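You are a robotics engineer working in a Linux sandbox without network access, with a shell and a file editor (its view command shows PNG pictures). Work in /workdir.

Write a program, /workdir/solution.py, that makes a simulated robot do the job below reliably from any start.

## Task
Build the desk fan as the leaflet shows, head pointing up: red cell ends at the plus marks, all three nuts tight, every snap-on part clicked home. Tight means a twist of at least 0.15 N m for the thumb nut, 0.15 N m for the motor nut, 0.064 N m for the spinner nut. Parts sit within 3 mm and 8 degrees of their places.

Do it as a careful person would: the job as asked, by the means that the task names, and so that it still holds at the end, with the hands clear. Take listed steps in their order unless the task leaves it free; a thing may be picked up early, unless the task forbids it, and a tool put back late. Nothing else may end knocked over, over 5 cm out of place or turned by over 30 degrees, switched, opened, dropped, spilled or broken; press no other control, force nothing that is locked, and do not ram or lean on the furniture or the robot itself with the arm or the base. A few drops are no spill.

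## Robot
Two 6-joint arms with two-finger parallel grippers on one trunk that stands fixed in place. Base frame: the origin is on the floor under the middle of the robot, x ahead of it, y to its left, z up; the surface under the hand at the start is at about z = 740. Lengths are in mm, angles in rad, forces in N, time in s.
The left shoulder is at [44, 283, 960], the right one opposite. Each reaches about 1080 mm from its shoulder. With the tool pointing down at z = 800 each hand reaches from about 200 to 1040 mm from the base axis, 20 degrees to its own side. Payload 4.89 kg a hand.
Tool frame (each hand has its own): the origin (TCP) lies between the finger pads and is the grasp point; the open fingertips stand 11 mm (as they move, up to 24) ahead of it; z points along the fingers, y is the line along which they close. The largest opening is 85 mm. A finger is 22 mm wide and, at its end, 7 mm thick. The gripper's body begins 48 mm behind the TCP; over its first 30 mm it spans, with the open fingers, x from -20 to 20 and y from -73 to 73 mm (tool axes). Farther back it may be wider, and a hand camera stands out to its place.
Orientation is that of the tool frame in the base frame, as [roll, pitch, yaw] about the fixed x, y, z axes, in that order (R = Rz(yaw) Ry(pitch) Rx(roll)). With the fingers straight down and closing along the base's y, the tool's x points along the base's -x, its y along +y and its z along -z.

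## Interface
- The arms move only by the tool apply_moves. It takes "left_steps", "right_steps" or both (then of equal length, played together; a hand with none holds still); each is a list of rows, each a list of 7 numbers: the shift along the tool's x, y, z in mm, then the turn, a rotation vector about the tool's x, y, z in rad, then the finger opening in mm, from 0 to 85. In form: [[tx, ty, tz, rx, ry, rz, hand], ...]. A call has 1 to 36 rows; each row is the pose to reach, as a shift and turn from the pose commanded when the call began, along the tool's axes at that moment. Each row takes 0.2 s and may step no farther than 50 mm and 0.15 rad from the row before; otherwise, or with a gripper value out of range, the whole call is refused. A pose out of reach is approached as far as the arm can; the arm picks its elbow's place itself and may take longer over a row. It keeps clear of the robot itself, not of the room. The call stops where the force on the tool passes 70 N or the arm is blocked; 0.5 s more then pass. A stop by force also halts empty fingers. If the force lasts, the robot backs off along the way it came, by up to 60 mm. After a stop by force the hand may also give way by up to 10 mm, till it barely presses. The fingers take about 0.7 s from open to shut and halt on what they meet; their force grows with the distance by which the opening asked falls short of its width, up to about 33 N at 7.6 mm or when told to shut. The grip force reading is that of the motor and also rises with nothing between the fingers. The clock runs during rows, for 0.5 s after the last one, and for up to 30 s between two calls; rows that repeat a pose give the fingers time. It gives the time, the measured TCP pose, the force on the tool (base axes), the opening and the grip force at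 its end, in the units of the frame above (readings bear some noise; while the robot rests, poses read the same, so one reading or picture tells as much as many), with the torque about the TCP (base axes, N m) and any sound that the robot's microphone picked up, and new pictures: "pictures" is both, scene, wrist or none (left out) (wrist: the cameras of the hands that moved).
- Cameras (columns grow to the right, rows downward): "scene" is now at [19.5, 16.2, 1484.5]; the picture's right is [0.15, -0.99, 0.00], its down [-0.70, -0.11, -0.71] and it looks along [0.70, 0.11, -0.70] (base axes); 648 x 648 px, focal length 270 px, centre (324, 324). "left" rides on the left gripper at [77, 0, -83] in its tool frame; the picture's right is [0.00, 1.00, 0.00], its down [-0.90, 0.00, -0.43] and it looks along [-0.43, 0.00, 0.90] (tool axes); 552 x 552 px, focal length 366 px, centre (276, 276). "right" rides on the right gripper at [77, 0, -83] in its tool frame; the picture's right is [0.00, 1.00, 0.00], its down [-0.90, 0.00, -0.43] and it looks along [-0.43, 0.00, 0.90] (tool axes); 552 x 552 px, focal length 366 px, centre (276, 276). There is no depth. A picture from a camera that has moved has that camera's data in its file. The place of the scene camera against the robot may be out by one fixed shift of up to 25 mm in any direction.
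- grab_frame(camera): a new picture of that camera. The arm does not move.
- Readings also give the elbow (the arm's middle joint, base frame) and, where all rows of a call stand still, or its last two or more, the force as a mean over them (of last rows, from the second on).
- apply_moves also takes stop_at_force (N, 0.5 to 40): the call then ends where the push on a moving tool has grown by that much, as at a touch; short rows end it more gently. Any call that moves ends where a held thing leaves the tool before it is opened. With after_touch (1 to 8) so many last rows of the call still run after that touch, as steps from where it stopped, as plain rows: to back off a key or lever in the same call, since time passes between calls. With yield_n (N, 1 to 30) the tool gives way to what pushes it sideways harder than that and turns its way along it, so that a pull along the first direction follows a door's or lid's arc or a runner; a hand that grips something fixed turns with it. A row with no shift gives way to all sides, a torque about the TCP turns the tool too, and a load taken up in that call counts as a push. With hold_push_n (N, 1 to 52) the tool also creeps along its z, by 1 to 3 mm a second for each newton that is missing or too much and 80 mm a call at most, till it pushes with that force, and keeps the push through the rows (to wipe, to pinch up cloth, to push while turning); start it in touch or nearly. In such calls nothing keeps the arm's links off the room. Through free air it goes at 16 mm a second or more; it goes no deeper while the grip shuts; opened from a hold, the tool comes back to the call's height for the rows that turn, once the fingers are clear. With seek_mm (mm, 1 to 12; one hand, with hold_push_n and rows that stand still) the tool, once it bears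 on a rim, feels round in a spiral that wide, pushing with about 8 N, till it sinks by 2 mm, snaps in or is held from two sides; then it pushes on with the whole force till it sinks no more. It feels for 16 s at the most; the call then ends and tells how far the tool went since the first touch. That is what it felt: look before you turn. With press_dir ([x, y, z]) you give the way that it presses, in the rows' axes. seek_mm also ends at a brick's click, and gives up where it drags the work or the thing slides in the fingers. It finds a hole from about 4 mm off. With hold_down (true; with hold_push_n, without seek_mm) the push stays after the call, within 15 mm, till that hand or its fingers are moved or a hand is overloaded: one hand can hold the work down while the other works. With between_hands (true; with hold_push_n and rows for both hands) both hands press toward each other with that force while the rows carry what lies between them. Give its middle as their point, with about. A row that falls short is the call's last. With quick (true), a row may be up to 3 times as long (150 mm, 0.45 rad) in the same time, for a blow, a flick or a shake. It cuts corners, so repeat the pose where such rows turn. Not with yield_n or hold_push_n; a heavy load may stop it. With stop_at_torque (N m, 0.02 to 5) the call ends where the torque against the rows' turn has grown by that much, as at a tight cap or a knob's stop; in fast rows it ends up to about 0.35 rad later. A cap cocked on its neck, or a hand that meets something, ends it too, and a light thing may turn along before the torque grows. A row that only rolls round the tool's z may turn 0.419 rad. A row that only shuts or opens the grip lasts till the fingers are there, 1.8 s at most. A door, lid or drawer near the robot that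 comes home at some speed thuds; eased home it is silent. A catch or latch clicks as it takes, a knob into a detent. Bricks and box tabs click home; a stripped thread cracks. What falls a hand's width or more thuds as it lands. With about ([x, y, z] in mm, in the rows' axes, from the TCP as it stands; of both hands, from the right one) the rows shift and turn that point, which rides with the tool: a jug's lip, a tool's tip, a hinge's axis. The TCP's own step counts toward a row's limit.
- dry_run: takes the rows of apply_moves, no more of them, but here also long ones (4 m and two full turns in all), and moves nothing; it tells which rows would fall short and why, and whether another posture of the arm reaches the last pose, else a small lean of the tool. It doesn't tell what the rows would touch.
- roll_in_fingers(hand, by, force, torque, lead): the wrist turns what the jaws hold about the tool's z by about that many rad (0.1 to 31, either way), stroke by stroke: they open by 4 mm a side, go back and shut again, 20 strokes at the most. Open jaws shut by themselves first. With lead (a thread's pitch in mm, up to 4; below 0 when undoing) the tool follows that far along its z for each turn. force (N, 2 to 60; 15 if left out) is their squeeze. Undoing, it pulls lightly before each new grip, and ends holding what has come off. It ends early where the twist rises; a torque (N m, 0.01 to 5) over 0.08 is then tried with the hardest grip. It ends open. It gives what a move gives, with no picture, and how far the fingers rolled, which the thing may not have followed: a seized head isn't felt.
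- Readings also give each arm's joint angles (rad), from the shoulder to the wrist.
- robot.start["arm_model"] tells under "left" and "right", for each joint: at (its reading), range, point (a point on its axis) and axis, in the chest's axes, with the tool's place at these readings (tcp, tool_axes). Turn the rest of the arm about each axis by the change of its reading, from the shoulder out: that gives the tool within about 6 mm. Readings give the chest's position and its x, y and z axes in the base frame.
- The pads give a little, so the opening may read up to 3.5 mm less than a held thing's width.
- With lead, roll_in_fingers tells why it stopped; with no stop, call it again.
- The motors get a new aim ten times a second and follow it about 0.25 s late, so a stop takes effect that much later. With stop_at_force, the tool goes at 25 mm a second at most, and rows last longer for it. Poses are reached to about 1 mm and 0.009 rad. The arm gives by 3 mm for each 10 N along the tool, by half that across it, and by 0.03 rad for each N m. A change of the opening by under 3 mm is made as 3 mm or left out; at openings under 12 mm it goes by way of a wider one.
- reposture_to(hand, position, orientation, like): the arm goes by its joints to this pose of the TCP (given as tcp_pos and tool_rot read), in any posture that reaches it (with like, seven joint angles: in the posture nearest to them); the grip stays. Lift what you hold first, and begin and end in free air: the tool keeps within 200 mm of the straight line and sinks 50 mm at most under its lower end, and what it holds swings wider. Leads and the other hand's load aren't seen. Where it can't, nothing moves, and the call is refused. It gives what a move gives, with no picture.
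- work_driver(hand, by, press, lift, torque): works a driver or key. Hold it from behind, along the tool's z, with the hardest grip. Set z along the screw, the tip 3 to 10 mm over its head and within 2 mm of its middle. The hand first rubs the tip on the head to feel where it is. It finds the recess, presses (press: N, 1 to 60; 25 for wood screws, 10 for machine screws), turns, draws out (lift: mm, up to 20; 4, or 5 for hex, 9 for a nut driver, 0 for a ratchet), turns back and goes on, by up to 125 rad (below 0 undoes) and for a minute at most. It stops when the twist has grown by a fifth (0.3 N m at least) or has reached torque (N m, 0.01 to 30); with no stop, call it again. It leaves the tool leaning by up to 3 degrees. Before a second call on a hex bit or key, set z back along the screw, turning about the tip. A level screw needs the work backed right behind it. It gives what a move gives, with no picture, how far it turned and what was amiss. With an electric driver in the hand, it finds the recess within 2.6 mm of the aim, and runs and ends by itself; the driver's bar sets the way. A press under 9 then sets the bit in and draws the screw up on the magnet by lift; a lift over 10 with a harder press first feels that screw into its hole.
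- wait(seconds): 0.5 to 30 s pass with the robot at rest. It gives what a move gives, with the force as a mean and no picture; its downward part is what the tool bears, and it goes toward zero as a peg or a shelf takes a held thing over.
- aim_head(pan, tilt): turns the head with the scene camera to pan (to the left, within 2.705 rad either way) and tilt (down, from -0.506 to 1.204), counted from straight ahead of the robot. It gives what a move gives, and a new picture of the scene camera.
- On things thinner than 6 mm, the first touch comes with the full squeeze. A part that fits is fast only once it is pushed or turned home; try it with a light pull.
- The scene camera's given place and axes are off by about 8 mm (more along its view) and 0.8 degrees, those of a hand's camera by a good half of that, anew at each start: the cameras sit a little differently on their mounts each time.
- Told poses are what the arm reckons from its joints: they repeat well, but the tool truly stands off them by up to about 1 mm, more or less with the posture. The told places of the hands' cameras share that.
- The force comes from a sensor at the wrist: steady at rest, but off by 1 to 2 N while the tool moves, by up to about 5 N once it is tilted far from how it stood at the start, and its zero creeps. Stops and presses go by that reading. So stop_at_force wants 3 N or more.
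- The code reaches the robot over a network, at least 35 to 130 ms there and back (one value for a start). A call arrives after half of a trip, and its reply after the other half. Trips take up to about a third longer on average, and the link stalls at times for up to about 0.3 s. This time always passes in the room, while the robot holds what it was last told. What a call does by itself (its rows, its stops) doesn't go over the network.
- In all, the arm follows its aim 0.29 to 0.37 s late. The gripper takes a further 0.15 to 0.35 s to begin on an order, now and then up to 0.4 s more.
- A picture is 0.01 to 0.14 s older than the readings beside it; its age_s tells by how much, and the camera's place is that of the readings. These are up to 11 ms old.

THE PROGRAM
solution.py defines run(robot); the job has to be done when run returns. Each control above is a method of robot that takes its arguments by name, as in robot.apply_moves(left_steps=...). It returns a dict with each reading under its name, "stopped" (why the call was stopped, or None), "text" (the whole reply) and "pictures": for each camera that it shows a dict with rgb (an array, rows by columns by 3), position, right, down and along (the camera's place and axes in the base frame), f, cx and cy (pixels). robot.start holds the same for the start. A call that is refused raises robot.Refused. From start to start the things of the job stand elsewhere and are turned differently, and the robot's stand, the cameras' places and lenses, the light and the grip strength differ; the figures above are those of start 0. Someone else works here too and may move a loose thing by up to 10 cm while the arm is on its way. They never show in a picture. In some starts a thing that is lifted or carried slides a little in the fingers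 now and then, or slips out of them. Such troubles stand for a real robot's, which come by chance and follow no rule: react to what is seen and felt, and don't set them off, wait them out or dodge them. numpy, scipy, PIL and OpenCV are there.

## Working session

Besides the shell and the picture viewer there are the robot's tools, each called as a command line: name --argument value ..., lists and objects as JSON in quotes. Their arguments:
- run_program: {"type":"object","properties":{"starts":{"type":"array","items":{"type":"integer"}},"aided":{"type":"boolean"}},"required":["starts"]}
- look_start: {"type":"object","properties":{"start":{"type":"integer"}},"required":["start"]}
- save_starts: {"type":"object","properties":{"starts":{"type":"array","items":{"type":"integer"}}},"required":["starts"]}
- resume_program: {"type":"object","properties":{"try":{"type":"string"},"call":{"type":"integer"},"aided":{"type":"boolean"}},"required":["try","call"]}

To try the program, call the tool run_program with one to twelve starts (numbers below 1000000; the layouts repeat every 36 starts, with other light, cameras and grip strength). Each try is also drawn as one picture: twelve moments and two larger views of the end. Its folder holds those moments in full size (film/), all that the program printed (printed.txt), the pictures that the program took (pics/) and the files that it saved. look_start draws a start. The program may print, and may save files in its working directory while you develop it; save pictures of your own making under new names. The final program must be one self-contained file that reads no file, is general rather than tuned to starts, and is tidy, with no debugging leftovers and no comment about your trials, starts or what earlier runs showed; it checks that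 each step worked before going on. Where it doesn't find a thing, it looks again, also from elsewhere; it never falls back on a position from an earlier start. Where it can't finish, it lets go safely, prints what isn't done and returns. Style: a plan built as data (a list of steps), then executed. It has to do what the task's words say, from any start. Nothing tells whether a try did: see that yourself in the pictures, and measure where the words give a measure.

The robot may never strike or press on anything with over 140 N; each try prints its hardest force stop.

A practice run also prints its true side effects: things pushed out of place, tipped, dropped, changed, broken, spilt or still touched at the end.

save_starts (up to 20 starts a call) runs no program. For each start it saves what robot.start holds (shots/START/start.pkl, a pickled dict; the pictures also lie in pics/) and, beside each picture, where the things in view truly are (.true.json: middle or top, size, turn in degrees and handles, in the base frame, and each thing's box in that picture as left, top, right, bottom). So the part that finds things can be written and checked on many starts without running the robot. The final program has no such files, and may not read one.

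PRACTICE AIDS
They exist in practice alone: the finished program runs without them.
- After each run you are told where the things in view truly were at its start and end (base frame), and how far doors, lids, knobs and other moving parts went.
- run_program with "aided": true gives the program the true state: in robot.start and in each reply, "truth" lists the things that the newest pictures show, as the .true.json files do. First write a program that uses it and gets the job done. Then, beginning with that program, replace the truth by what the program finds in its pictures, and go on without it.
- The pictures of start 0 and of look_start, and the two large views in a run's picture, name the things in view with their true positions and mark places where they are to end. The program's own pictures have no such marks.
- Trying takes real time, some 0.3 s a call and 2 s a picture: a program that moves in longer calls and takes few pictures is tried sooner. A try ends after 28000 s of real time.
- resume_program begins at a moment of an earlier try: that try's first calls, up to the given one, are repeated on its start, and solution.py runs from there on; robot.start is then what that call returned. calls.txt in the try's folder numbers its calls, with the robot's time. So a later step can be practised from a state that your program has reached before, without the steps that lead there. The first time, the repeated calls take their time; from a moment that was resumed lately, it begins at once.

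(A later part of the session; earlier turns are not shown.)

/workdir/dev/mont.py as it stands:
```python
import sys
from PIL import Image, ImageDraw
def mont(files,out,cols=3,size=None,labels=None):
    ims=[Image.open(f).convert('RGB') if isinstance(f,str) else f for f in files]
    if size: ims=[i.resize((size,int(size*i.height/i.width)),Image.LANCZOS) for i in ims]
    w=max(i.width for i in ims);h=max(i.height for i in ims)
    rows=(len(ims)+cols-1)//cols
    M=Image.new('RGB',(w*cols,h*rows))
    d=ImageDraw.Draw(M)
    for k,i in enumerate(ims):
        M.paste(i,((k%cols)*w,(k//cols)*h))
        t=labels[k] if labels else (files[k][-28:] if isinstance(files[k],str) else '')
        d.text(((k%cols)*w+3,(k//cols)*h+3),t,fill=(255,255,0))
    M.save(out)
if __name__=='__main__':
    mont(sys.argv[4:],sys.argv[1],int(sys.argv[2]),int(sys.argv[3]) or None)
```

```bash
cd /workdir && cat src/g_room.py src/i_plan.py dev/hooks.py dev/dv.py
```

```text
# --------------------------------------------------------------------------- room to move, and ways to take hold

FINGERTIPS = Grip(0, 0)


def crowding(clearance):
    return 8 / (clearance + 1.2) - 0.6 if clearance > -0.6 else math.inf


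def arms_apart(a, b):
    """The room between two sets of balls."""
    return (np.linalg.norm(a[0][:, None] - b[0], axis=2) - a[1][:, None] - b[1]).min()


@dataclass
class Choice:
    """Which arm holds a thing how, and where it sets it down."""
    cost: float
    taking: float           # the part of the cost that comes of where the thing lies
    arm: Arm
    thing: Thing
    width: float
    hold: np.ndarray        # the tool's pose in the thing's frame
    place: np.ndarray


class Bench:
    """The things on the table, and the room that they leave."""

    def __init__(self, arms, things=()):
        self.arms, self.things = arms, list(things)
        self.places, self.inland = np.zeros((0, 2)), np.zeros(0)    # places on the table, and how far from its edge

    def map_table(self, chart):
        inland = ndimage.distance_transform_edt(np.pad(chart.bench, 1))[1:-1:4, 1:-1:4] * chart.STEP
        self.places, self.inland = chart.low + 4 * chart.STEP * np.argwhere(inland)[:, ::-1], inland[inland > 0]

    def other(self, arm):
        return self.arms[arm is self.arms[0]]

    def standing(self):
        return [thing for thing in self.things if not thing.lost and all(thing is not arm.load for arm in self.arms)]

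    def fan(self):
        return [thing for thing in self.things if thing.fitted]

    def loose(self, kind=None):
        return [thing for thing in self.standing() if not thing.fitted and kind in (None, thing.kind)]

    def fitted(self, kind):
        return next(thing for thing in self.fan() if thing.kind is kind)

    def whole_fan(self):
        """The fan as one shape, its pose, and the solids that may hide some of it."""
        base = self.fitted(BASE)
        return (Group((thing.kind.shape, inv(base.pose) @ thing.pose) for thing in self.fan()), base.pose,
                [thing.solid for thing in self.loose() if gap(thing.pose, base.pose)[0] < thing.kind.radius + 160])

    def shift_fan(self, pose):
        change = levelled(pose) @ inv(self.fitted(BASE).pose)
        for thing in self.fan():
            thing.pose = levelled(change @ thing.pose)

    def on_fan(self, thing):
        return math.dist(thing.position[:2], self.fitted(BASE).position[:2]) < 100 and thing.position[2] > TABLE_Z + 3

    def missing(self):
        return [kind for kind in KINDS for _ in range(kind.count - sum(t.kind is kind for t in self.things))]

    def around(self, thing):
        """The solids that may hide some of the thing."""
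        return [other.solid for other in self.standing() if other is not thing
                and math.dist(other.position[:2], thing.position[:2]) < other.kind.radius + thing.kind.radius + 90]

    def top(self, things):
        return max([thing.position[2] + thing.kind.height for thing in things if thing.kind is not LEAFLET] + [TABLE_Z])

    def clearance(self, shape, pose, but=None, enough=12.0):
        """How far the shape at this pose is from the things, up to what is enough."""
        (low, high), back, best = shape.extent, inv(pose), enough
        middle, size = apply(pose, (low + high) / 2), np.linalg.norm(high - low) / 2 + enough
        for thing in self.standing():
            if thing is not but and math.dist(thing.position[:2], middle[:2]) < size + 1.3 * thing.kind.radius:
                points = apply(back @ thing.pose, thing.kind.shape.cloud)
                points = points[((points > low - best) & (points < high + best)).all(1)]
                best = min(best, shape.distance(points).min(initial=best))
        return best

    def arm_clearance(self, arm, pose, other_pose):
        """How far the arm is from the other arm and from the leaflet."""
        centres, radii = arm.balls(pose)
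        limbs = slice(-len(HAND_BALLS))
        return min([arms_apart((centres, radii), self.other(arm).balls(other_pose))]
                   + [(t.distance(centres[limbs]) - radii[limbs]).min() for t in self.loose(LEAFLET)])

    def clear(self, arm, pose, margin):
        """Whether the arm, with its fingers as they are or will be and with its load, has room at this pose."""
        return (all(self.clearance(shape, pose @ local, None, margin) >= margin for shape, local in arm.solids())
                and self.arm_clearance(arm, pose, self.other(arm).pose) >= margin - 15)

    def clear_over(self, arm, pose, floor=TABLE_Z):
        """The lowest pose over this one at which the hand has room and is above the floor with its load."""
        lowest = min(apply(pose @ local, shape.cloud)[:, 2].min() for shape, local in arm.solids())
        for by in max(0, floor - lowest) + np.arange(0, 200, 8):
            if self.clear(arm, arm.within_reach(raised(pose, by)), 12):
                return raised(pose, by)
        raise Trouble(f"the {arm.name} hand has no room")

    def route(self, arm, goal):
        """The lowest way up, across and down on which the hand and its load keep clear of everything."""
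        start, floor = arm.pose, self.top(self.loose()) + 10
        low = max(self.clear_over(arm, pose, floor)[2, 3] for pose in (start, goal))
        for margin, height, bulge in product((11, 4), np.arange(low, max(low + 1, 1070), 16), (0, 120)):
            a, b = (arm.within_reach(raised(pose, height - pose[2, 3])) for pose in (start, goal))
            if all(self.clear(arm, pose, margin) for pose in arm.path(a, b, 15, bulge)):
                up, down = arm.column(start, start[2, 3], height, 30), arm.column(goal, height, goal[2, 3], 30)
                return up + up[-1:] + arm.path(a, b, 45, bulge) + [b for _ in down[:1]] + down
        raise Trouble(f"the {arm.name} arm has no clear way")

    def ease(self, arm, pose, width, spreads, but):
        """The cost of taking hold or letting go at this pose, and the best opening for it."""
        strain = arm.strain(pose)
        if strain == math.inf or self.arm_clearance(arm, pose, self.other(arm).home) < 10:
            return math.inf, width + spreads[-1]
        strain += crowding(self.clearance(hand_shapes(round(width))[0], pose, but)) / 2
        best = math.inf, width + spreads[-1]
        for spread in spreads:
            if strain + 14 / spread < best[0]:
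                cost = sum(crowding(self.clearance(shape, pose, but)) for shape in hand_shapes(round(width + spread)))
                best = min(best, (strain + cost + 14 / spread, width + spread))
        return best

    def taking(self, arm, pose, width, thing):
        return self.ease(arm, pose, width, (15, 10, 6), thing)

    def leaving(self, arm, pose, width, thing):
        return self.ease(arm, pose, width, (11, 7, 4), thing)

    def choose(self, things, places, leans=LEANS, fitting=True):
        """The easiest way to bring one of the things to one of the places, if there is one."""
        options, best, limit, known = [], None, math.inf, {}
        for arm, thing in product(self.arms, things):
            for grip in (grip for grip in thing.kind.grips if grip.fitting or not fitting):
                for yaw, offset, lean in product(grip.yaws, grip.offsets, leans):
                    hold = grip.pose(yaw, offset, lean)
                    own = 5 * abs(lean) + 0.1 * (abs(offset) - min(map(abs, grip.offsets)))
                    options.append((own + arm.strain(thing.pose @ hold), own, arm, thing, grip.width, hold))
        for least, own, arm, thing, width, hold in sorted(options, key=lambda option: option[0]):
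            if least + 2.3 >= limit or not places:
                break
            ends = []
            for place in places:
                key = arm, thing, width, (np.round(place @ hold, 2) + 0.0).tobytes()
                if key not in known:
                    known[key] = self.leaving(arm, place @ hold, width, thing)[0]
                ends.append(known[key])
            if least + min(ends) + 0.9 < limit and self.holds_clear(thing.kind, width, hold):
                taking = own + self.taking(arm, thing.pose @ hold, width, thing)[0]
                if taking + min(ends) < limit:
                    limit = taking + min(ends)
                    best = Choice(limit, taking, arm, thing, width, hold, places[np.argmin(ends)])
        return best

    @staticmethod
    def holds_clear(kind, width, hold):
        """Whether only the pads meet the thing in this hold."""
        points = apply(inv(hold), kind.shape.cloud)
        return all(hand_shapes(round(width + spread))[1].distance(points).min() > 0.8 for spread in (0, 15))

    def spare_places(self, thing, arms):
        """Poses on free stretches of the table, well within the arms' reach, at which the thing could be set down."""
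        points = [apply(t.pose, t.kind.shape.cloud[::3])[:, :2] for t in self.standing() if t is not thing]
        beside_fan = np.linalg.norm(self.places - self.fitted(BASE).position[:2], axis=1) - 115
        room = np.min([cKDTree(np.vstack(points)).query(self.places)[0], self.inland + 10, beside_fan], axis=0)
        room, way = room - thing.kind.radius, np.linalg.norm(self.places - thing.position[:2], axis=1)
        merit = np.minimum(room, 55) - 0.02 * way
        for arm in arms:
            reach = np.linalg.norm(self.places - arm.shoulder[:2], axis=1)
            merit -= 0.5 * np.maximum(np.maximum(reach - 810, 450 - reach), 0)
        merit[room < 8] = -math.inf
        poses = []
        while len(poses) < 16 and merit.max(initial=-math.inf) > -math.inf:
            spot = self.places[merit.argmax()]
            merit[np.linalg.norm(self.places - spot, axis=1) < 100] = -math.inf
            poses += [upright(*spot, TABLE_Z, yaw_of(thing.pose) + yaw) for yaw in ANY_YAW[::3]]
        return poses

    def detour(self, thing, places, leans):
        """The easiest way to a spare place from which the thing can be brought to one of the places, with both costs."""
        ways = []
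        for arms in (self.arms[:1], self.arms[1:], self.arms):
            first = self.choose([thing], self.spare_places(thing, arms), fitting=False)
            if first:
                moved = Thing(thing.kind, first.place)
                then = Bench(self.arms, [moved] + [t for t in self.things if t is not thing]).choose([moved], places, leans)
                ways += [(first, then)] * bool(then)
        return min(ways, key=lambda way: way[0].cost + way[1].cost, default=(None, None))

    def presses(self, things):
        """For each arm one of the two things, and the pose in which its shut fingertips push it down."""
        options = {(arm, thing): [] for arm, thing in product(self.arms, things)}
        for (arm, thing), yaw, lean in product(options, ANY_YAW, (0.17, 0.35, 0.52)):
            pose = raised(levelled(thing.pose), thing.kind.height) @ FINGERTIPS.pose(yaw, 6.5, lean)
            cost = 5 * lean + arm.strain(pose)
            if cost < math.inf and self.arm_clearance(arm, pose, self.other(arm).home) > 10:
                cost += sum(crowding(self.clearance(shape, pose, thing)) for shape in hand_shapes(0))
                options[arm, thing].append((cost, arm.balls(pose), (arm, thing, pose)))
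        pairs = [(a[0] + b[0] + 20 * crowding(min(arms_apart(a[1], b[1]), 60)), a[2], b[2])
                 for order in (things, things[::-1]) for a, b in product(*(options[k] for k in zip(self.arms, order)))]
        cost, *pair = min(pairs, key=lambda p: p[0], default=(math.inf,))
        if cost == math.inf:
            raise Trouble("the hands have no room to push side by side")
        return pair


# --------------------------------------------------------------------------- the plan

@dataclass(eq=False)
class Step:
    name: str
    skill: object
    arguments: tuple = ()


def fitting(name, skill, *seat, **more):
    return Step(name, skill, (Seat(*seat, **more),))


CAP_SEATS = tuple(Seat(CAP, YOKE, upright(side * 86, 0, 74), 9, 1.5) for side in SIDES)
PIN_SEATS = tuple(Seat(PIN, DOMED_GUARD, upright(0, side * 83.15, -3.6), 11.5, 5) for side in SIDES)

FOOT = [
    fitting("ballast", Job.lay, BALLAST, BASE, upright(0, 42, 6), 8),
    fitting("first cell", Job.lay, CELL, BASE, upright(37, 0, 6, math.pi / 2), 7, 2.5),
    fitting("second cell", Job.lay, CELL, BASE, upright(-37, 0, 6, math.pi / 2), 7, 2.5),
    fitting("speed board", Job.snap, BOARD, BASE, upright(0, -43, 12.2), 5, 1),
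    fitting("deck", Job.snap, DECK, BASE, upright(0, 0, 25.6), 17.5, 2.8),
    fitting("speed knob", Job.snap, KNOB, DECK, upright(0, -43, 8.4), 9, 1.3),
]
HEAD = [
    fitting("yoke", Job.lay, YOKE, DECK, upright(0, 0, 16.2), 23),
    fitting("thumb nut", Job.screw, THUMB_NUT, DECK, upright(0, 0, 23.6), 16, 8.5, twist=0.15),
    fitting("motor guard", Job.lay, MOTOR_GUARD, YOKE, upright(0, 0, 33.5), 11),
    Step("first pivot cap", Job.lay, CAP_SEATS[:1]),
    Step("second pivot cap", Job.lay, CAP_SEATS[1:]),
    Step("pivot caps pushed home", Job.press_home, CAP_SEATS),
    fitting("motor", Job.lay, MOTOR, MOTOR_GUARD, upright(0, 0, 3.5), 21),
    fitting("motor nut", Job.screw, MOTOR_NUT, MOTOR_GUARD, upright(0, 0, 18.5), 8, 4.5, twist=0.15),
    fitting("rotor", Job.lay, ROTOR, MOTOR_GUARD, upright(0, 0, 37.7), 34),
    fitting("spinner nut", Job.screw, SPINNER_NUT, MOTOR_GUARD, upright(0, 0, 60.1), 11.2, 6.7, twist=0.064),
    fitting("domed guard", Job.lay, DOMED_GUARD, MOTOR_GUARD, upright(0, 0, 54.5), 4),
    Step("first push pin", Job.lay, PIN_SEATS[:1]),
    Step("second push pin", Job.lay, PIN_SEATS[1:]),
    Step("push pins pushed home", Job.press_home, PIN_SEATS),
    fitting("hub plug", Job.snap, PLUG, DOMED_GUARD, upright(0, 0, 29), 8.3, 4),
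]
PLAN = [
    Step("parts found", Job.find_parts),
    *(Step(f"{hand} camera trued up", Job.true_up, (hand,)) for hand in HANDS[::-1]),
    *FOOT,
    Step("far parts fetched", Job.make_way, tuple(dict.fromkeys(seat for step in HEAD for seat in step.arguments))),
    *HEAD,
    Step("pivot caps still home", Job.mend, CAP_SEATS),
]
TRIES = 5


def run(robot):
    cv2.setNumThreads(1)
    robot = Logged(robot)  # DEV
    job, left, failures = Job(robot), list(PLAN), Counter()
    left = restore(job) or left  # DEV
    while left and failures[left[0]] < TRIES:
        step = left[0]
        checkpoint(job, step)  # DEV
        try:
            step.skill(job, *step.arguments)
            left.pop(0)
        except Trouble as trouble:
            print(f"{step.name}: {trouble}.")
            failures[step] += 1
            with reporting():
                job.recover()
    for arm in job.arms:
        with reporting():
            job.eyes.park(arm)
    print("Not done: " + ", ".join(step.name for step in left) + "." if left else "The fan is built.")


# ---- dev hooks (never in the final file)
import pickle, time, os, json, resource
np.set_printoptions(precision=2, suppress=True, linewidth=200)
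DEVS = dict(n=0, t=0.0, k=0, robot=None)
import builtins
def log(*xs, **k):
    if os.getcwd().startswith('/tmp/fk'): return builtins.print(*xs)
    with open('log.txt', 'a') as f: builtins.print(*xs, file=f)
def print(*xs, **k):
    if not os.getcwd().startswith('/tmp/fk'): log('>>', *xs)
    builtins.print(*xs, flush=True)
def P(T): return f'({T[0,3]:.1f},{T[1,3]:.1f},{T[2,3]:.1f} y{math.degrees(yaw_of(T)):.1f} t{math.degrees(tilt_of(T)):.1f})'
def delta(T, fit): return f'{(fit.pose-T)[:3,3]} r{np.degrees(rotvec(fit.pose[:3,:3]@T[:3,:3].T)).round(1)} s{fit.share:.2f}/{fit.count}'
def forces(a): return f'F{a.reading("force")} T{a.reading("ft_torque")}'
def note(*xs):
    out, last = [], None
    for x in xs:
        if isinstance(x, Thing): out.append(x.kind.name + P(x.pose)); last = x
        elif isinstance(x, Fit): out.append(delta(last.pose, x))
        elif isinstance(x, np.ndarray) and x.shape == (4, 4): out.append(P(x))
        elif isinstance(x, (float, np.floating)): out.append(f'{x:.2f}')
        else: out.append(str(x))
    log(f'  [{DEVS["n"]}]', *out)
TNAME={'base':'round fan base','ballast':'steel ballast','cell':'long cell','deck':'base deck','yoke':'fan yoke','motor':'large motor','rotor':'large rotor','push pin':'guard rivet'}
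def true_of(kind, pose):
    c = apply(pose, (0, 0, kind.height / 2)); L = [t for t in DEVS.get('truth') or [] if t['name'] == TNAME.get(kind.name, kind.name)]
    return (min(L, key=lambda t: np.linalg.norm(t['centre'] - c)) if L else None), c
def truly(arm, grip):
    t, c = true_of(arm.load.kind, arm.pose @ grip)
    return f"TRUE{(arm.pose[:3,:3].T @ (t['centre'] - c)).round(1)} t{t['tilt']}/{math.degrees(tilt_of(arm.pose @ grip)):.0f} y{math.degrees(wrap(math.radians(t['yaw']) - yaw_of(arm.pose @ grip), math.pi / 2)):.0f}" if t else ''
def truly_seated(thing, pose):
    t, c = true_of(thing.kind, pose)
    return f"TRUE{(t['centre'] - c).round(1)} z{t['centre'][2]:.0f} t{t['tilt']}" if t else ''
def keep_views(tag, views, arm=None):
    os.makedirs('views', exist_ok=True)
    pickle.dump([(tag, dict(jpg=cv2.imencode('.png', v.rgb)[1], f=v.f, centre=v.centre, told=v.told, tool=v.tool, opening=v.opening, correction=v.correction,
                            grip=v.riders[1][1] if len(v.riders) > 1 else None)) for v in views] + [('things', DEVS['things'](), DEVS.get('truth'), arm and (arm.pose, arm.grip))], open(f'views/{DEVS["n"]:04d}_{tag.replace(" ","_")}.pkl', 'wb'))
class Logged:
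    def __init__(s, robot): s._r = robot; s.start = robot.start; s.Refused = robot.Refused; DEVS['robot'] = s
    def __getattr__(s, name):
        f = getattr(s._r, name)
        def g(**kw):
            r = f(**kw); DEVS['n'] += 1; DEVS['t'] = r.get('t', DEVS['t'])
            ex = [l for l in r['text'].split('\n') if l and not l.startswith(('t:', 'left_', 'right_', 'chest', 'head pan')) and 'by as much as was asked' not in l and 'joints allow' not in l] if name != 'grab_frame' else []
            if ex: log(f'  [{DEVS["n"]}] !', ' | '.join(ex)[:300], flush=True)
            if r.get('truth'): DEVS['truth'] = r['truth']
            return r
        return g
def dump_things(job): return [(t.kind.name, t.pose, t.fitted, t.fast, t.lost) for t in job.bench.things]
SEATS = list(dict.fromkeys(a for s in PLAN for a in s.arguments if isinstance(a, Seat)))
def checkpoint(job, step):
    T = job.bench.things; DEVS['things'] = lambda: dump_things(job)
    st = dict(truth=DEVS.get('truth'), n=DEVS['n'], step=step.name, things=dump_things(job), places=job.bench.places, inland=job.bench.inland,
              arms=[(a.correction, a.asked) for a in job.arms], silence={k.name: v - job.link.clicks for k, v in job.silence.items()}, seated={SEATS.index(s): T.index(t) for s, t in job.seated.items()})
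    os.makedirs('states', exist_ok=True); pickle.dump(st, open(f'states/{DEVS["n"]:04d}.pkl', 'wb'))
    log(f'== {step.name} @{DEVS["n"]} t={DEVS["t"]:.0f} cpu={time.process_time():.0f} mem={resource.getrusage(0).ru_maxrss>>10} {time.strftime("%H:%M")}', flush=True)
def restore(job):
    if not os.path.exists('/workdir/dev/resume.txt') or job.link.reply.get('t', 0) < 1: return None
    st = pickle.load(open(open('/workdir/dev/resume.txt').read().strip(), 'rb')); K = {k.name: k for k in KINDS}; DEVS['n'] = st['n']
    job.bench.things = [Thing(K[k], *r) for k, *r in st['things']]; job.bench.places, job.bench.inland = st['places'], st['inland']
    for a, (c, asked) in zip(job.arms, st['arms']): a.correction, a.asked = c, asked
    job.silence = {K[k]: v for k, v in st.get('silence', {}).items()}
    job.seated = {SEATS[i]: job.bench.things[j] for i, j in st['seated'].items()}
    return PLAN[[s.name for s in PLAN].index(st['step']):]
import sys,pickle; sys.path.insert(0,'/workdir/dev')
from fan import *
from PIL import Image, ImageDraw
from mont import mont
np.set_printoptions(precision=2, suppress=True, linewidth=170)
def mk(d):
    t=d['told']; p=dict(rgb=d['rgb'],f=d['f'],cx=d['centre'][0]+.5,cy=d['centre'][1]+.5,right=t[:3,0],down=t[:3,1],along=t[:3,2],position=t[:3,3])
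    return View(p,d['tool'],d['opening'],d['correction'])
def load(path): return [(t,mk(d)) for t,d in pickle.load(open(path,'rb'))]
def survey(n): return [v for t,v in load(f'/workdir/runs/009_start{n}/views.pkl')]
CAM={'left':frame([-0.98,-.33,7],rot([-6.5e-3,1.5e-3,13.3e-3])),'right':frame([.9,.5,13.7],rot([5.5e-3,-7.5e-3,1.1e-3]))}
def shots(r):
    from xb import MOUNT
    out=[]
    for i,p in enumerate(pickle.load(open(f'/workdir/runs/{r}_start3/shots.pkl','rb'))):
        h=p.get('hand','left' if i<33 else 'right'); v=View(p,np.eye(4),p['widths'][h] if 'widths' in p else 85,CAM[h]); v.tool=v.told@inv(MOUNT); out.append((p['name'],v))
    return out
def P(T): return f'({T[0,3]:.1f},{T[1,3]:.1f},{T[2,3]:.1f}) yaw {math.degrees(yaw_of(T)):.1f} tilt {math.degrees(tilt_of(T)):.1f}'
def overlay(view,items,S=2,gamma=1):
    im=Image.fromarray((255*(view.rgb/255.)**gamma).astype(np.uint8)).resize((552*S,552*S),Image.LANCZOS); d=ImageDraw.Draw(im)
    for shape,pose,col in items:
        pts,_,_=visible_edges(view,shape,pose,[])
        for u,v in (view.project(apply(pose,pts))+.5)*S: d.ellipse([u-1,v-1,u+1,v+1],fill=col)
    return im
def ortho(v,pose,z,half,res=.2,gamma=1):
    g=np.arange(-half,half,res); X,Y=np.meshgrid(g,-g); px=v.project(apply(pose,np.stack([X,Y,0*X+z],-1))).astype(np.float32)
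    im=Image.fromarray((255*(cv2.remap(v.rgb,px[...,0],px[...,1],cv2.INTER_CUBIC)/255.)**gamma).astype(np.uint8)); d=ImageDraw.Draw(im)
    for k in range(-int(half//10)*10,int(half),10):
        u=(k+half)/res; d.line([u,0,u,8],fill='yellow'); d.text((u+2,8),str(k),fill='yellow'); w=(half-k)/res; d.line([0,w,8,w],fill='yellow'); d.text((10,w-5),str(k),fill='yellow')
    return im
import glob
KK={k.name:k for k in KINDS}
def kept(run,start,n):
    f=sorted(glob.glob(f'/workdir/runs/{run}_start{start}/views/{n:04d}_*.pkl'))[0]; L=pickle.load(open(f,'rb')); V=[]
    for t,d in L[:-1]:
        d['rgb']=cv2.imdecode(d['jpg'],-1); v=mk(d); v.grip=d['grip']; V.append(v)
    kept.extra=L[-1][2:]
    return V,[Thing(KK[k],*r) for k,*r in L[-1][1]]
def crop(v,items,centre,half=150,S=3,gamma=1):
    im=overlay(v,items,S,gamma); u,w=(v.project(np.array(centre,float))+.5)*S; return im.crop((int(u-half*S),int(w-half*S),int(u+half*S),int(w+half*S)))
def row(ims,path,cols=None):
    cols=cols or len(ims); w,h=max(i.width for i in ims),max(i.height for i in ims); M=Image.new('RGB',(w*cols,h*-(-len(ims)//cols)))
    for k,i in enumerate(ims): M.paste(i,(k%cols*w,k//cols*h))
    M.save('/workdir/view/'+path)
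```

```bash
cd /workdir && sed -n 1,280p src/h_job.py
```

```text
# --------------------------------------------------------------------------- looking

TABLE_CORNERS = (390, -640), (1220, 820)
SURVEYS = ((0.0, 0.0), (0.7, 0.5), (-0.7, -0.4))    # the tool's yaw, and how far the stations are shifted
ROLLS = (-1.4, 0.0, 1.4)


class Eyes:
    """Carries the hands' cameras about and keeps the bench true to what they see."""

    def __init__(self, bench):
        self.bench, self.fan_views = bench, {}      # views of the fan as it now is, by arm

    def park(self, arm):
        if gap(arm.pose, arm.home)[0] > 5:
            arm.run_through(self.bench.route(arm, arm.home))

    def go(self, arm, goal):
        self.park(self.bench.other(arm))
        arm.run_through(self.bench.route(arm, goal))

    def views_from(self, arm, poses):
        arm.asked, views = 85.0, []
        self.park(self.bench.other(arm))
        for pose in poses:
            self.go(arm, self.bench.clear_over(arm, pose))
            views.append(arm.view())
        return views

    def look_down(self, arm, place, height, rolls=ROLLS):
        """Views of a place from above, with the wrist rolled differently."""
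        middle = arm.facing((*place[:2], height))
        rolls = sorted(rolls, reverse=bool(arm.posture(arm.pose).roll < 0))
        return self.views_from(arm, [middle @ turned(z=roll) for roll in rolls])

    def refit(self, thing, views, span=3.0, height=0.5, tilt=0.003):
        """Fits the thing within the span of where it is thought to be; gives the fit and its merit."""
        kind, blockers, shifts = thing.kind, self.bench.around(thing), ladder(span, 0.8)
        turns = about_z(ladder(3 / kind.radius, 1 / kind.radius) if kind.period else [0])
        poses = pose_grid(thing.pose, shifts, shifts, ladder(height, 1.0) if height > 1 else [0], turns)
        fit = search(kind.shape, poses, views, kind.leeway(5, height, tilt), blockers, 2, thing.pose)
        return fit, merit_of(kind, fit, views, blockers)

    def take_stock(self, views, things, corners):
        """Checks that these things are where they were, and looks for all that are missing between the corners."""
        for thing in (thing for thing in things if thing.kind is not LEAFLET):
            near = nearest_views(views, thing.pose, thing.kind)
            fit, merit = self.refit(thing, near, height=1.0) if near else (None, 0)
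            note('stock', thing, fit, merit)  # DEV
            if merit > 0.3:
                thing.pose = fit.pose
            elif near and fit.count > 40:
                self.bench.things.remove(thing)
        chart = Chart(views, *corners)
        if self.bench.missing():
            self.bench.things += find_things(chart, self.bench.missing(), self.bench.things)
            note('missing', [k.name for k in self.bench.missing()])  # DEV
        for base in self.bench.loose(BASE):
            base.pose, base.fitted = levelled(base.pose), True
        return chart

    def survey(self, wanted):
        """Looks over the whole table, again from elsewhere while things of the wanted kinds are missing."""
        for yaw, shift in SURVEYS:
            views = []
            for arm, ys in zip(self.bench.arms, ((130, 390, 650), (-110, -370))):
                stations = [(x, y) for k, y in enumerate(ys) for x in (520, 690, 860)[::(-1) ** k]]
                views += self.views_from(arm, [upright(x - 60 * abs(shift), y + 200 * shift, 990, yaw) @ DOWN
                                               for x, y in stations])
            keep_views('survey', views)  # DEV
            self.bench.map_table(self.take_stock(views, self.bench.loose(), TABLE_CORNERS))
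            if not set(wanted) & set(self.bench.missing()):
                return

    def look_at(self, arm, thing):
        """Finds the thing and its neighbours anew from close by; gives the views."""
        place = thing.position[:2]
        views = self.look_down(arm, place, max(thing.position[2] + thing.kind.height + 65, TABLE_Z + 105), (-1.2, 1.2))
        keep_views('at_' + thing.kind.name, views)  # DEV
        near = [t for t in self.bench.loose() if math.dist(t.position[:2], place) < t.kind.radius + thing.kind.radius + 45]
        self.take_stock(views, near, (place - 150, place + 150))
        if thing not in self.bench.things:
            raise Trouble(f"the {thing.kind.name} is no longer where it was")
        if thing.kind.period == TURN:
            thing.pose = best_turn(thing.kind, Fit(thing.pose, 0, 0, None), views, self.bench.around(thing)).pose
        return views

    def fit_fan(self, views, span):
        """Fits the fan as a whole, shifted within the span and, if that looks clearly better, turned."""
        fan, pose, blockers = self.bench.whole_fan()
        leeway, shifts, yaws = [1, 1, 0.3, 0, 0, 0.01], ladder(span, 1.0), ladder(math.pi / 2, 0.012)
        moved = search(fan, pose_grid(pose, shifts, shifts), views, leeway, blockers, 2, pose)
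        scores = edge_scores(fan.telling, pose_grid(moved.pose, turns=about_z(yaws)), views, blockers)
        spun = search(fan, pose_grid(moved.pose @ turned(z=yaws[scores.argmax()]), ladder(2, 1), ladder(2, 1)), views,
                      leeway, blockers, 1)
        shares = [fit.share + share_at(fan.telling, fit.pose, views, blockers) for fit in (moved, spun)]
        note('fan', self.bench.fitted(BASE), moved, 'spun', spun, np.round(shares, 2))  # DEV
        return spun if shares[1] > shares[0] + 0.08 else moved

    def look_at_fan(self, arm):
        """Finds the fan anew, as this arm sees it; gives the views."""
        for height, span in ((70, 4), (150, 110), (70, 4)):
            if arm not in self.fan_views:
                self.fan_views.clear()
                views = self.look_down(arm, self.bench.fitted(BASE).position, self.bench.top(self.bench.fan()) + height)
                keep_views('fan', views)  # DEV
                fit = self.fit_fan(views, span)
                if fit.share > 0.35:
                    self.bench.shift_fan(fit.pose)
                    self.fan_views = {arm: views} if span < 10 else {}
        if arm not in self.fan_views:
            raise Trouble("the fan is not to be seen")
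        return self.fan_views[arm]

    def steady(self, thing, views, place):
        """Fits a part of the fan closely, given that it is level and near this place."""
        leeway = [0.7, 0.7, 0.4, 0, 0, 0.015 * bool(thing.kind.period)]
        fit = refine(thing.kind.shape, levelled(thing.pose), views, leeway, self.bench.around(thing), (2, 1.5, 1.5), place)
        note('steady', thing.kind.name, delta(place, fit))  # DEV
        thing.pose = levelled(fit.pose)

    def true_up(self, arm):
        """Finds how the camera sits on the hand, by looking at one large thing from several sides."""
        things = [thing for thing in self.bench.things if thing.kind in (BASE, MOTOR_GUARD, DOMED_GUARD)]
        thing = min(things, key=lambda t: math.dist(t.position[:2], arm.shoulder[:2]) - 150 * (t.kind is BASE))
        middle = arm.facing(thing.position + 125 * UP)
        views = self.views_from(arm, [middle @ frame(shift) @ turned(z=roll) for shift, roll in (
            ((0, 0, 0), -1.4), ((0, 60, 0), 0), ((40, 0, -65), 0), ((0, -60, 0), 0), ((0, 0, 0), 1.4))])
        keep_views('true_up', views)  # DEV
        poses = [self.refit(thing, [view], 7, 3, 0.01)[0].pose for view in views]
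        correction, fit = camera_from_turns(views, thing.kind.shape, poses)
        note('camera', arm.name, thing, fit, correction[:3, 3], 1e3 * rotvec(correction), 'was', arm.correction[:3, 3], 1e3 * rotvec(arm.correction))  # DEV
        if fit.share < 0.6:
            self.look_at_fan(arm) if thing.fitted else self.look_at(arm, thing)
            raise Trouble(f"the views of the {thing.kind.name} do not agree")
        arm.correction, thing.pose = correction, levelled(fit.pose)

    def look_again(self, thing):
        """Looks around the place where a thing fell."""
        place = thing.position[:2]
        arm = max(self.bench.arms, key=lambda arm: gap(arm.pose, arm.home)[0])
        views = self.look_down(arm, place, TABLE_Z + 210)
        keep_views('lost_' + thing.kind.name, views)  # DEV
        self.bench.things.remove(thing)
        self.take_stock(views, [t for t in self.bench.loose() if math.dist(t.position[:2], place) < 200],
                        (place - 220, place + 220))

    def look_at_grip(self, arm):
        """Sees that the fingers have closed on the thing as meant, and notes how it looks between them."""
        view, kind = arm.view().from_tool(), arm.load.kind
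        keep_views('grip_' + kind.name, [view], arm)  # DEV
        leeway = [0.6, 0.3, 0.4, 0.005, 0.005, 0.02 * bool(kind.period)]
        fit = refine(kind.shape, arm.grip, [view], leeway, reaches=(3, 2, 1.5, 1.5))
        note('grip', kind.name, delta(arm.grip, fit), truly(arm, fit.pose))  # DEV
        if fit.share < 0.2:
            arm.load = None
            raise Trouble(f"the fingers do not hold the {kind.name} as they should")
        arm.grip, arm.trace = fit.pose, traced(kind.shape, fit.pose, view)

    def look_at_load(self, arm):
        """Finds how the load sits in the fingers by now; gives the view."""
        view, kind = arm.view(), arm.load.kind
        keep_views('load_' + kind.name, [view], arm)  # DEV
        own, turn = [view.from_tool()], 0.01 * bool(kind.period)
        fit = refine(arm.trace, arm.grip, own, [0.3, 0.4, 1.5, 0.003, 0.005, turn], reaches=(3, 2, 1.5, 1.5))
        poses = pose_grid(arm.grip, ladder(4.9, 0.7), [0], ladder(4.9, 0.7) + 3.5, [(0, a, 0) for a in ladder(0.2, 0.05)])
        slid = search(arm.trace, poses, own, [1, 0.4, 3, 0.003, 0.05, turn], expected=arm.grip)
        note('load', kind.name, delta(arm.grip, fit), '| wide', delta(arm.grip, slid), truly(arm, arm.grip))  # DEV
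        if slid.share > max(fit.share + 0.25, 0.65):
            print(f"The {kind.name} has slid in the fingers.")
            fit = slid
        if fit.share > 0.5:
            arm.grip = fit.pose
        view.riders[1] = kind.shape, arm.grip
        return view


# --------------------------------------------------------------------------- handling

WIND = 2.65     # how far the wrist rolls to either side when it turns a nut
MISSES = ((0, 0), (0, 0), (1, 0), (-1, 0), (0, 1), (0, -1))     # how far beside its seat a part is tried


@dataclass(eq=False)
class Seat:
    """Where a part belongs on another."""
    kind: Kind
    parent: Kind
    pose: np.ndarray        # in the parent's frame
    entry: float            # the height over it at which the part begins to engage
    slack: float = 0.0      # the height over it at which the part may rest till it is pushed or turned home
    twist: float = 0.0      # that makes a nut tight

    @property
    def leans(self):
        return (0,) if self.twist else LEANS

    def places(self, bench):
        yaws = np.arange(0, TURN - 0.1, self.kind.period) if self.kind.period else ANY_YAW
        return [levelled(bench.fitted(self.parent).pose) @ self.pose @ turned(z=yaw) for yaw in yaws]


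class Job:
    """The skills that the steps of the plan call for."""

    def __init__(self, robot):
        self.link = Link(robot)
        self.arms = [Arm(self.link, name) for name in HANDS]
        self.bench = Bench(self.arms)
        self.eyes = Eyes(self.bench)
        self.seated = {}        # the thing on each seat
        self.silence = {}       # for each kind, the clicks heard before the first such part came to the fan

    def find_parts(self):
        for arm in self.arms:
            arm.correction = camera_from_pads(arm.view())[0]
        self.eyes.survey([kind for kind in KINDS if kind is not LEAFLET])
        if not self.bench.fan():
            raise Trouble("the base is not to be seen")

    def true_up(self, hand):
        self.eyes.true_up(self.arms[HANDS.index(hand)])

    def grasp(self, choice):
        arm, thing, name = choice.arm, choice.thing, choice.thing.kind.name
        goal = thing.pose @ choice.hold
        cost, arm.asked = self.bench.taking(arm, goal, choice.width, thing)
        if cost == math.inf:
            raise Trouble(f"there is no room to take the {name} that way")
        self.eyes.go(arm, self.bench.clear_over(arm, goal, self.bench.top(self.bench.loose() + [thing]) + 10))
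        if arm.descend(raised(goal, 12)) or arm.descend(goal, 2.0, 4.0):
            raise Trouble(f"the fingers met something on their way to the {name}")
        arm.move(goal)
        off = (inv(arm.pose) @ goal)[:3, 3] * [1, 0, 1]
        width = arm.fingers(0)
        note('gripped', width, 'off', off, 'open', cost, forces(arm))  # DEV
        if not -3.5 < width - choice.width < 1.5:
            raise Trouble(f"the fingers did not close on the {name}")
        arm.load, arm.width, arm.grip = thing, width, shifted(inv(choice.hold), off)

    def take(self, choice):
        note('take', choice.arm.name, choice.thing, f'cost {choice.cost:.1f} taking {choice.taking:.1f} lean {math.degrees(tilt_of(choice.hold @ DOWN)):.0f} w {choice.width}')  # DEV
        self.eyes.look_at(choice.arm, choice.thing)
        self.grasp(choice)
        self.eyes.look_at_grip(choice.arm)
        choice.arm.rise(40)

    def carry(self, arm, place, above):
        """Brings the load over the place, and carefully down to this height over it."""
        goal = place @ inv(arm.grip)
        others = self.bench.loose() + (self.bench.fan() if place[2, 3] > TABLE_Z + 3 else [])
        self.eyes.go(arm, self.bench.clear_over(arm, raised(goal, above), self.bench.top(others) + 10))
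        if arm.descend(raised(goal, above)):
            raise Trouble(f"the {arm.load.kind.name} met something on its way down")

    def let_go(self, arm):
        thing, arm.load = arm.load, None
        thing.pose = arm.pose @ arm.grip
        arm.fingers(self.bench.leaving(arm, arm.pose, arm.width, thing)[1])
        arm.rise(35)

    def set_down(self, arm, place):
        self.carry(arm, place, 14)
        self.eyes.look_at_load(arm)
        arm.descend(raised(place, -4) @ inv(arm.grip), 1.5, 4.0)
        thing = arm.load
        self.let_go(arm)
        note('set down', thing)  # DEV
        thing.pose = upright(*thing.position[:2], TABLE_Z, yaw_of(thing.pose))

    def move_nearer(self, thing, places, leans, choice):
        """Sets the thing down where it can be taken more easily than by that choice; tells whether it did."""
        first, then = self.bench.detour(thing, places, leans)
        if not first or (choice and max(first.taking, then.taking) > choice.taking - 2):
            return False
        self.take(first)
        self.set_down(first.arm, first.place)
        return True
```

```bash
cd /workdir && sed -n 281,540p src/h_job.py
```

```text
    def make_way(self, *seats):
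        """Rehearses these seats, and fetches the parts that the growing fan would put out of easy reach."""
        twins = {copy.copy(thing): thing for thing in self.bench.things}
        later, awkward = Bench(self.arms, twins), []
        for seat in seats:
            if not later.loose(seat.kind):
                break
            places = seat.places(later)
            choice = later.choose(later.loose(seat.kind), places, seat.leans)
            twin = choice.thing if choice else later.loose(seat.kind)[0]
            if not choice or choice.taking > 6:
                awkward.append((twins[twin], places, seat.leans, choice))
            twin.pose, twin.fitted = places[0], True
        for case in awkward:
            self.move_nearer(*case)

    def fetch(self, seat):
        """Takes a part for the seat; gives the arm that holds it and its place in the parent's frame."""
        if not self.bench.loose(seat.kind):
            self.eyes.survey([seat.kind])
        things, places = self.bench.loose(seat.kind), seat.places(self.bench)
        if not things:
            raise Trouble(f"the {seat.kind.name} is not to be seen")
        things = [thing for thing in things if self.bench.on_fan(thing)] or things
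        choice = self.bench.choose(things, places, seat.leans)
        if not choice or choice.taking > 6:
            if any(self.move_nearer(thing, places, seat.leans, choice) for thing in ([choice.thing] if choice else things)):
                choice = self.bench.choose(self.bench.loose(seat.kind), places, seat.leans)
        if not choice:
            raise Trouble(f"no hand can take the {seat.kind.name}")
        parent = self.bench.fitted(seat.parent)
        local = inv(parent.pose) @ choice.place
        self.eyes.steady(parent, self.eyes.look_at_fan(choice.arm), parent.pose)
        self.take(choice)
        return choice.arm, local

    def bring(self, seat):
        """Brings a part onto its seat and keeps hold of it; gives the arm and the tool's pose with the part home."""
        arm, local = self.fetch(seat)
        parent = self.bench.fitted(seat.parent)
        self.eyes.fan_views.clear()
        self.silence.setdefault(seat.kind, self.link.clicks)
        for miss in MISSES:
            self.carry(arm, parent.pose @ local, seat.entry + 9)
            view, (fan, pose, blockers) = self.eyes.look_at_load(arm), self.bench.whole_fan()
            fit = refine(fan, pose, [view], [0.4, 0.4, 0.2, 0, 0, 0.004], blockers)
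            note('seat', self.bench.fitted(BASE), fit)  # DEV
            if fit.count > 60 and fit.share < 0.2:
                raise Trouble("the fan is no longer where it was")
            if fit.count > 60 and fit.share > 0.45:
                self.bench.shift_fan(fit.pose)
            goal = shifted(parent.pose @ local @ inv(arm.grip), (*miss, 0))
            arm.move(raised(goal, seat.entry + 4))
            arm.descend(raised(goal, -2), 1.0, 3.5)
            note('touch', (arm.pose - goal)[:3, 3], forces(arm))  # DEV
            if arm.pose[2, 3] - goal[2, 3] > seat.slack + 1.5:
                arm.press(6)
                note('pushed', (arm.pose - goal)[:3, 3], forces(arm))  # DEV
            if arm.pose[2, 3] - goal[2, 3] < seat.slack + 1.8:
                return arm, goal
            print(f"The {seat.kind.name} does not go in yet.")
            arm.rise(seat.entry + 10)
        raise Trouble(f"the {seat.kind.name} does not go in")

    def clicks(self, kind):
        return self.link.clicks - self.silence[kind]

    def occupy(self, seat, thing):
        thing.fitted, self.seated[seat] = True, thing

    def check(self, seat):
        """Sees that the part sits on its seat; if it does not and is still free, it counts as loose again."""
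        arm = next(iter(self.eyes.fan_views), None) or max(self.arms, key=lambda arm: gap(arm.pose, arm.home)[0])
        views, thing = self.eyes.look_at_fan(arm), self.seated[seat]
        place = min(seat.places(self.bench), key=lambda place: gap(place, thing.pose)[1])
        slack, fits = 0 if thing.fast else seat.slack, []
        for pose in (thing.pose, raised(place, slack / 2)):
            thing.pose = pose
            fits.append(self.eyes.refit(thing, views, 2.5, 3.0, 0.05))
        fit, merit = max(fits, key=lambda pair: pair[1])
        off = inv(place) @ fit.pose
        note('check', thing.kind.name, off, fit.share, fit.count, merit, truly_seated(thing, fit.pose))  # DEV
        sits = (merit > 0.3 and math.hypot(*off[:2, 3]) < 2.2 and off[2, 3] < slack + 2.2 and tilt_of(off) < 0.1
                and (abs(yaw_of(off)) < 0.1 or not seat.kind.period))
        if sits:
            thing.pose = fit.pose
            self.eyes.steady(thing, views, raised(place, np.clip(off[2, 3], 0, slack)))
        elif thing.fast:
            print(f"The {seat.kind.name} is fast, but does not look as it should.")
        else:
            del self.seated[seat]
            thing.pose, thing.fitted, thing.lost = fit.pose, False, merit <= 0.3
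            raise Trouble(f"the {seat.kind.name} does not sit on its seat")

    def lay(self, seat):
        if seat not in self.seated:
            arm = self.bring(seat)[0]
            self.occupy(seat, arm.load)
            self.let_go(arm)
        self.check(seat)

    def snap(self, seat):
        if seat not in self.seated:
            arm, goal = self.bring(seat)
            for force in (12, 20, 27, 34):
                if not self.clicks(seat.kind):
                    arm.press(force)
                    note('press', force, (arm.pose - goal)[:3, 3], forces(arm))  # DEV
            if self.clicks(seat.kind):
                self.occupy(seat, arm.load)
                arm.load.fast = True
            arm.press(1.5)
            if seat not in self.seated:
                raise Trouble(f"the {seat.kind.name} does not click home")
            self.let_go(arm)
        self.check(seat)

    def regrip(self, arm, lowest, roll):
        """Opens the fingers, rolls the wrist back and takes hold again; gives the twist that the free hand reads."""
        pose, nut, arm.load = arm.pose, arm.load, None
        arm.fingers(arm.width + 9)
        arm.move(raised(pose, max(0, lowest - pose[2, 3])))
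        arm.roll(arm.posture(arm.pose).roll - roll, 0.41)
        readings = [arm.stand() or arm.twist for _ in range(3 if roll < WIND else 0)]
        arm.fingers(0)
        arm.load = nut
        return np.mean(readings) if readings else 0.0

    def take_again(self, seat):
        """Takes hold of a nut that is on its thread; gives the arm and the tool's pose with the nut home."""
        nut = self.seated[seat]
        self.check(seat)
        choice = self.bench.choose([nut], [nut.pose], seat.leans)
        if not choice:
            raise Trouble(f"no hand can take the {seat.kind.name}")
        self.grasp(choice)
        self.eyes.fan_views.clear()
        return choice.arm, raised(choice.arm.pose, seat.places(self.bench)[0][2, 3] - nut.pose[2, 3])

    def screw(self, seat):
        if seat not in self.seated or not self.seated[seat].fast:
            arm, goal = self.take_again(seat) if seat in self.seated else self.bring(seat)
            self.occupy(seat, arm.load)
            for stroke in range(14):
                arm.press(5, 4)
                stopped = arm.roll(arm.posture(arm.pose).roll + WIND, 0.15, hold_push_n=5, stop_at_torque=0.09)
                note('stroke', stroke, round(arm.posture(arm.pose).roll, 2), (arm.pose - goal)[:3, 3], forces(arm))  # DEV
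                zero = self.regrip(arm, goal[2, 3], 1.5 if stopped else WIND)
                if stopped and self.tighten(arm, 1.5 * seat.twist + 0.03, zero):
                    break
            else:
                raise Trouble(f"the {seat.kind.name} does not get tight")
            arm.load.fast = True
            self.let_go(arm)
        self.check(seat)

    def tighten(self, arm, aim, zero):
        """Turns on in small steps, pushing the fan onto the table; tells whether the nut took the twist aimed at."""
        arm.press(16)
        twists = [0.0]
        while twists[-1] < aim and len(twists) < (30 if max(twists) > 0.07 else 12):
            step = np.clip(0.5 * (aim - twists[-1]), 0.03, 0.1)
            arm.send([[0, 0, 0, 0, 0, step]] * 4, hold_push_n=16)
            twists.append(arm.twist - zero)
        note('twists', np.round(twists, 2).tolist(), 'zero', zero, forces(arm))  # DEV
        arm.press(2, 4)
        return twists[-1] >= aim or np.mean(twists[-8:]) > 0.75 * aim

    def press_home(self, *seats):
        """Pushes two parts on opposite sides of the fan home with both hands, so that it does not tip."""
        if self.clicks(seats[0].kind) < 2:
            for seat in seats:
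                self.lay(seat)
            self.press_both(seats)
        if self.clicks(seats[0].kind) < 2:
            raise Trouble(f"a {seats[0].kind.name} does not click home")
        for seat in seats:
            self.seated[seat].fast = True
            self.check(seat)

    def mend(self, *seats):
        """Pushes these parts home again if they were heard to pop off."""
        if self.link.pops:
            self.silence[seats[0].kind], self.link.pops = self.link.clicks - max(2 - self.link.pops, 0), 0
        self.press_home(*seats)

    def press_both(self, seats):
        pair = self.bench.presses([self.seated[seat] for seat in seats])
        self.eyes.fan_views.clear()
        for arm in sorted(self.arms, key=lambda arm: -gap(arm.pose, arm.home)[0]):
            self.eyes.park(arm)
        for aside in (110, 0):
            for arm, thing, pose in pair:
                note('presser', arm.name, pose, arms_apart(*(a.balls(p) for a, _, p in pair)))  # DEV
                arm.asked = 0.0
                arm.run_through(self.bench.route(arm, shifted(pose, (0, arm.side * aside, 20))))
        for arm, thing, pose in pair:
            arm.descend(raised(pose, -5), 1.0, 3.5)
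            note('touch', (arm.pose - pose)[:3, 3], forces(arm))  # DEV
        reached = []
        for force in (7, 14, 20, 26, 32):
            if self.clicks(seats[0].kind) < 2:
                reached.append(force)
                for arm, thing, pose in pair:
                    arm.press(force)
                    note('press', force, arm.name, (arm.pose - pose)[:3, 3], forces(arm))  # DEV
        for force in [*reached[-2::-1], 1.5]:
            for arm in self.arms:
                arm.press(force, 4)
        for arm in self.arms:
            arm.rise(25)
        for arm in self.arms:
            arm.run_through(self.bench.route(arm, shifted(arm.pose, (0, arm.side * 110, 0))))

    def put_away(self, arm):
        """Sets the load down on a spare place or, failing that, on whatever lies under it."""
        places = sorted(self.bench.spare_places(arm.load, [arm]),
                        key=lambda place: self.bench.leaving(arm, place @ inv(arm.grip), arm.width, arm.load)[0])
        for place in places[::5]:
            with reporting():
                if arm.load:
                    self.set_down(arm, place)
        if arm.load:
            arm.descend(upright(*arm.pose[:2, 3], TABLE_Z) @ frame(rotation=arm.pose[:3, :3]))
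            self.let_go(arm)

    def recover(self):
        """Frees the hands: what they hold is set down, and they rise clear."""
        self.eyes.fan_views.clear()
        for arm in self.arms:
            if arm.load and not arm.load.fitted:
                self.put_away(arm)
            elif arm.load:
                self.let_go(arm)
            elif gap(arm.pose, arm.home)[0] > 5:
                if arm.asked == 0 and arm.opening > 2:
                    arm.fingers(arm.opening + 8)
                arm.rise(35)
        for thing in [thing for thing in self.bench.things if thing.lost]:
            self.eyes.look_again(thing)
```

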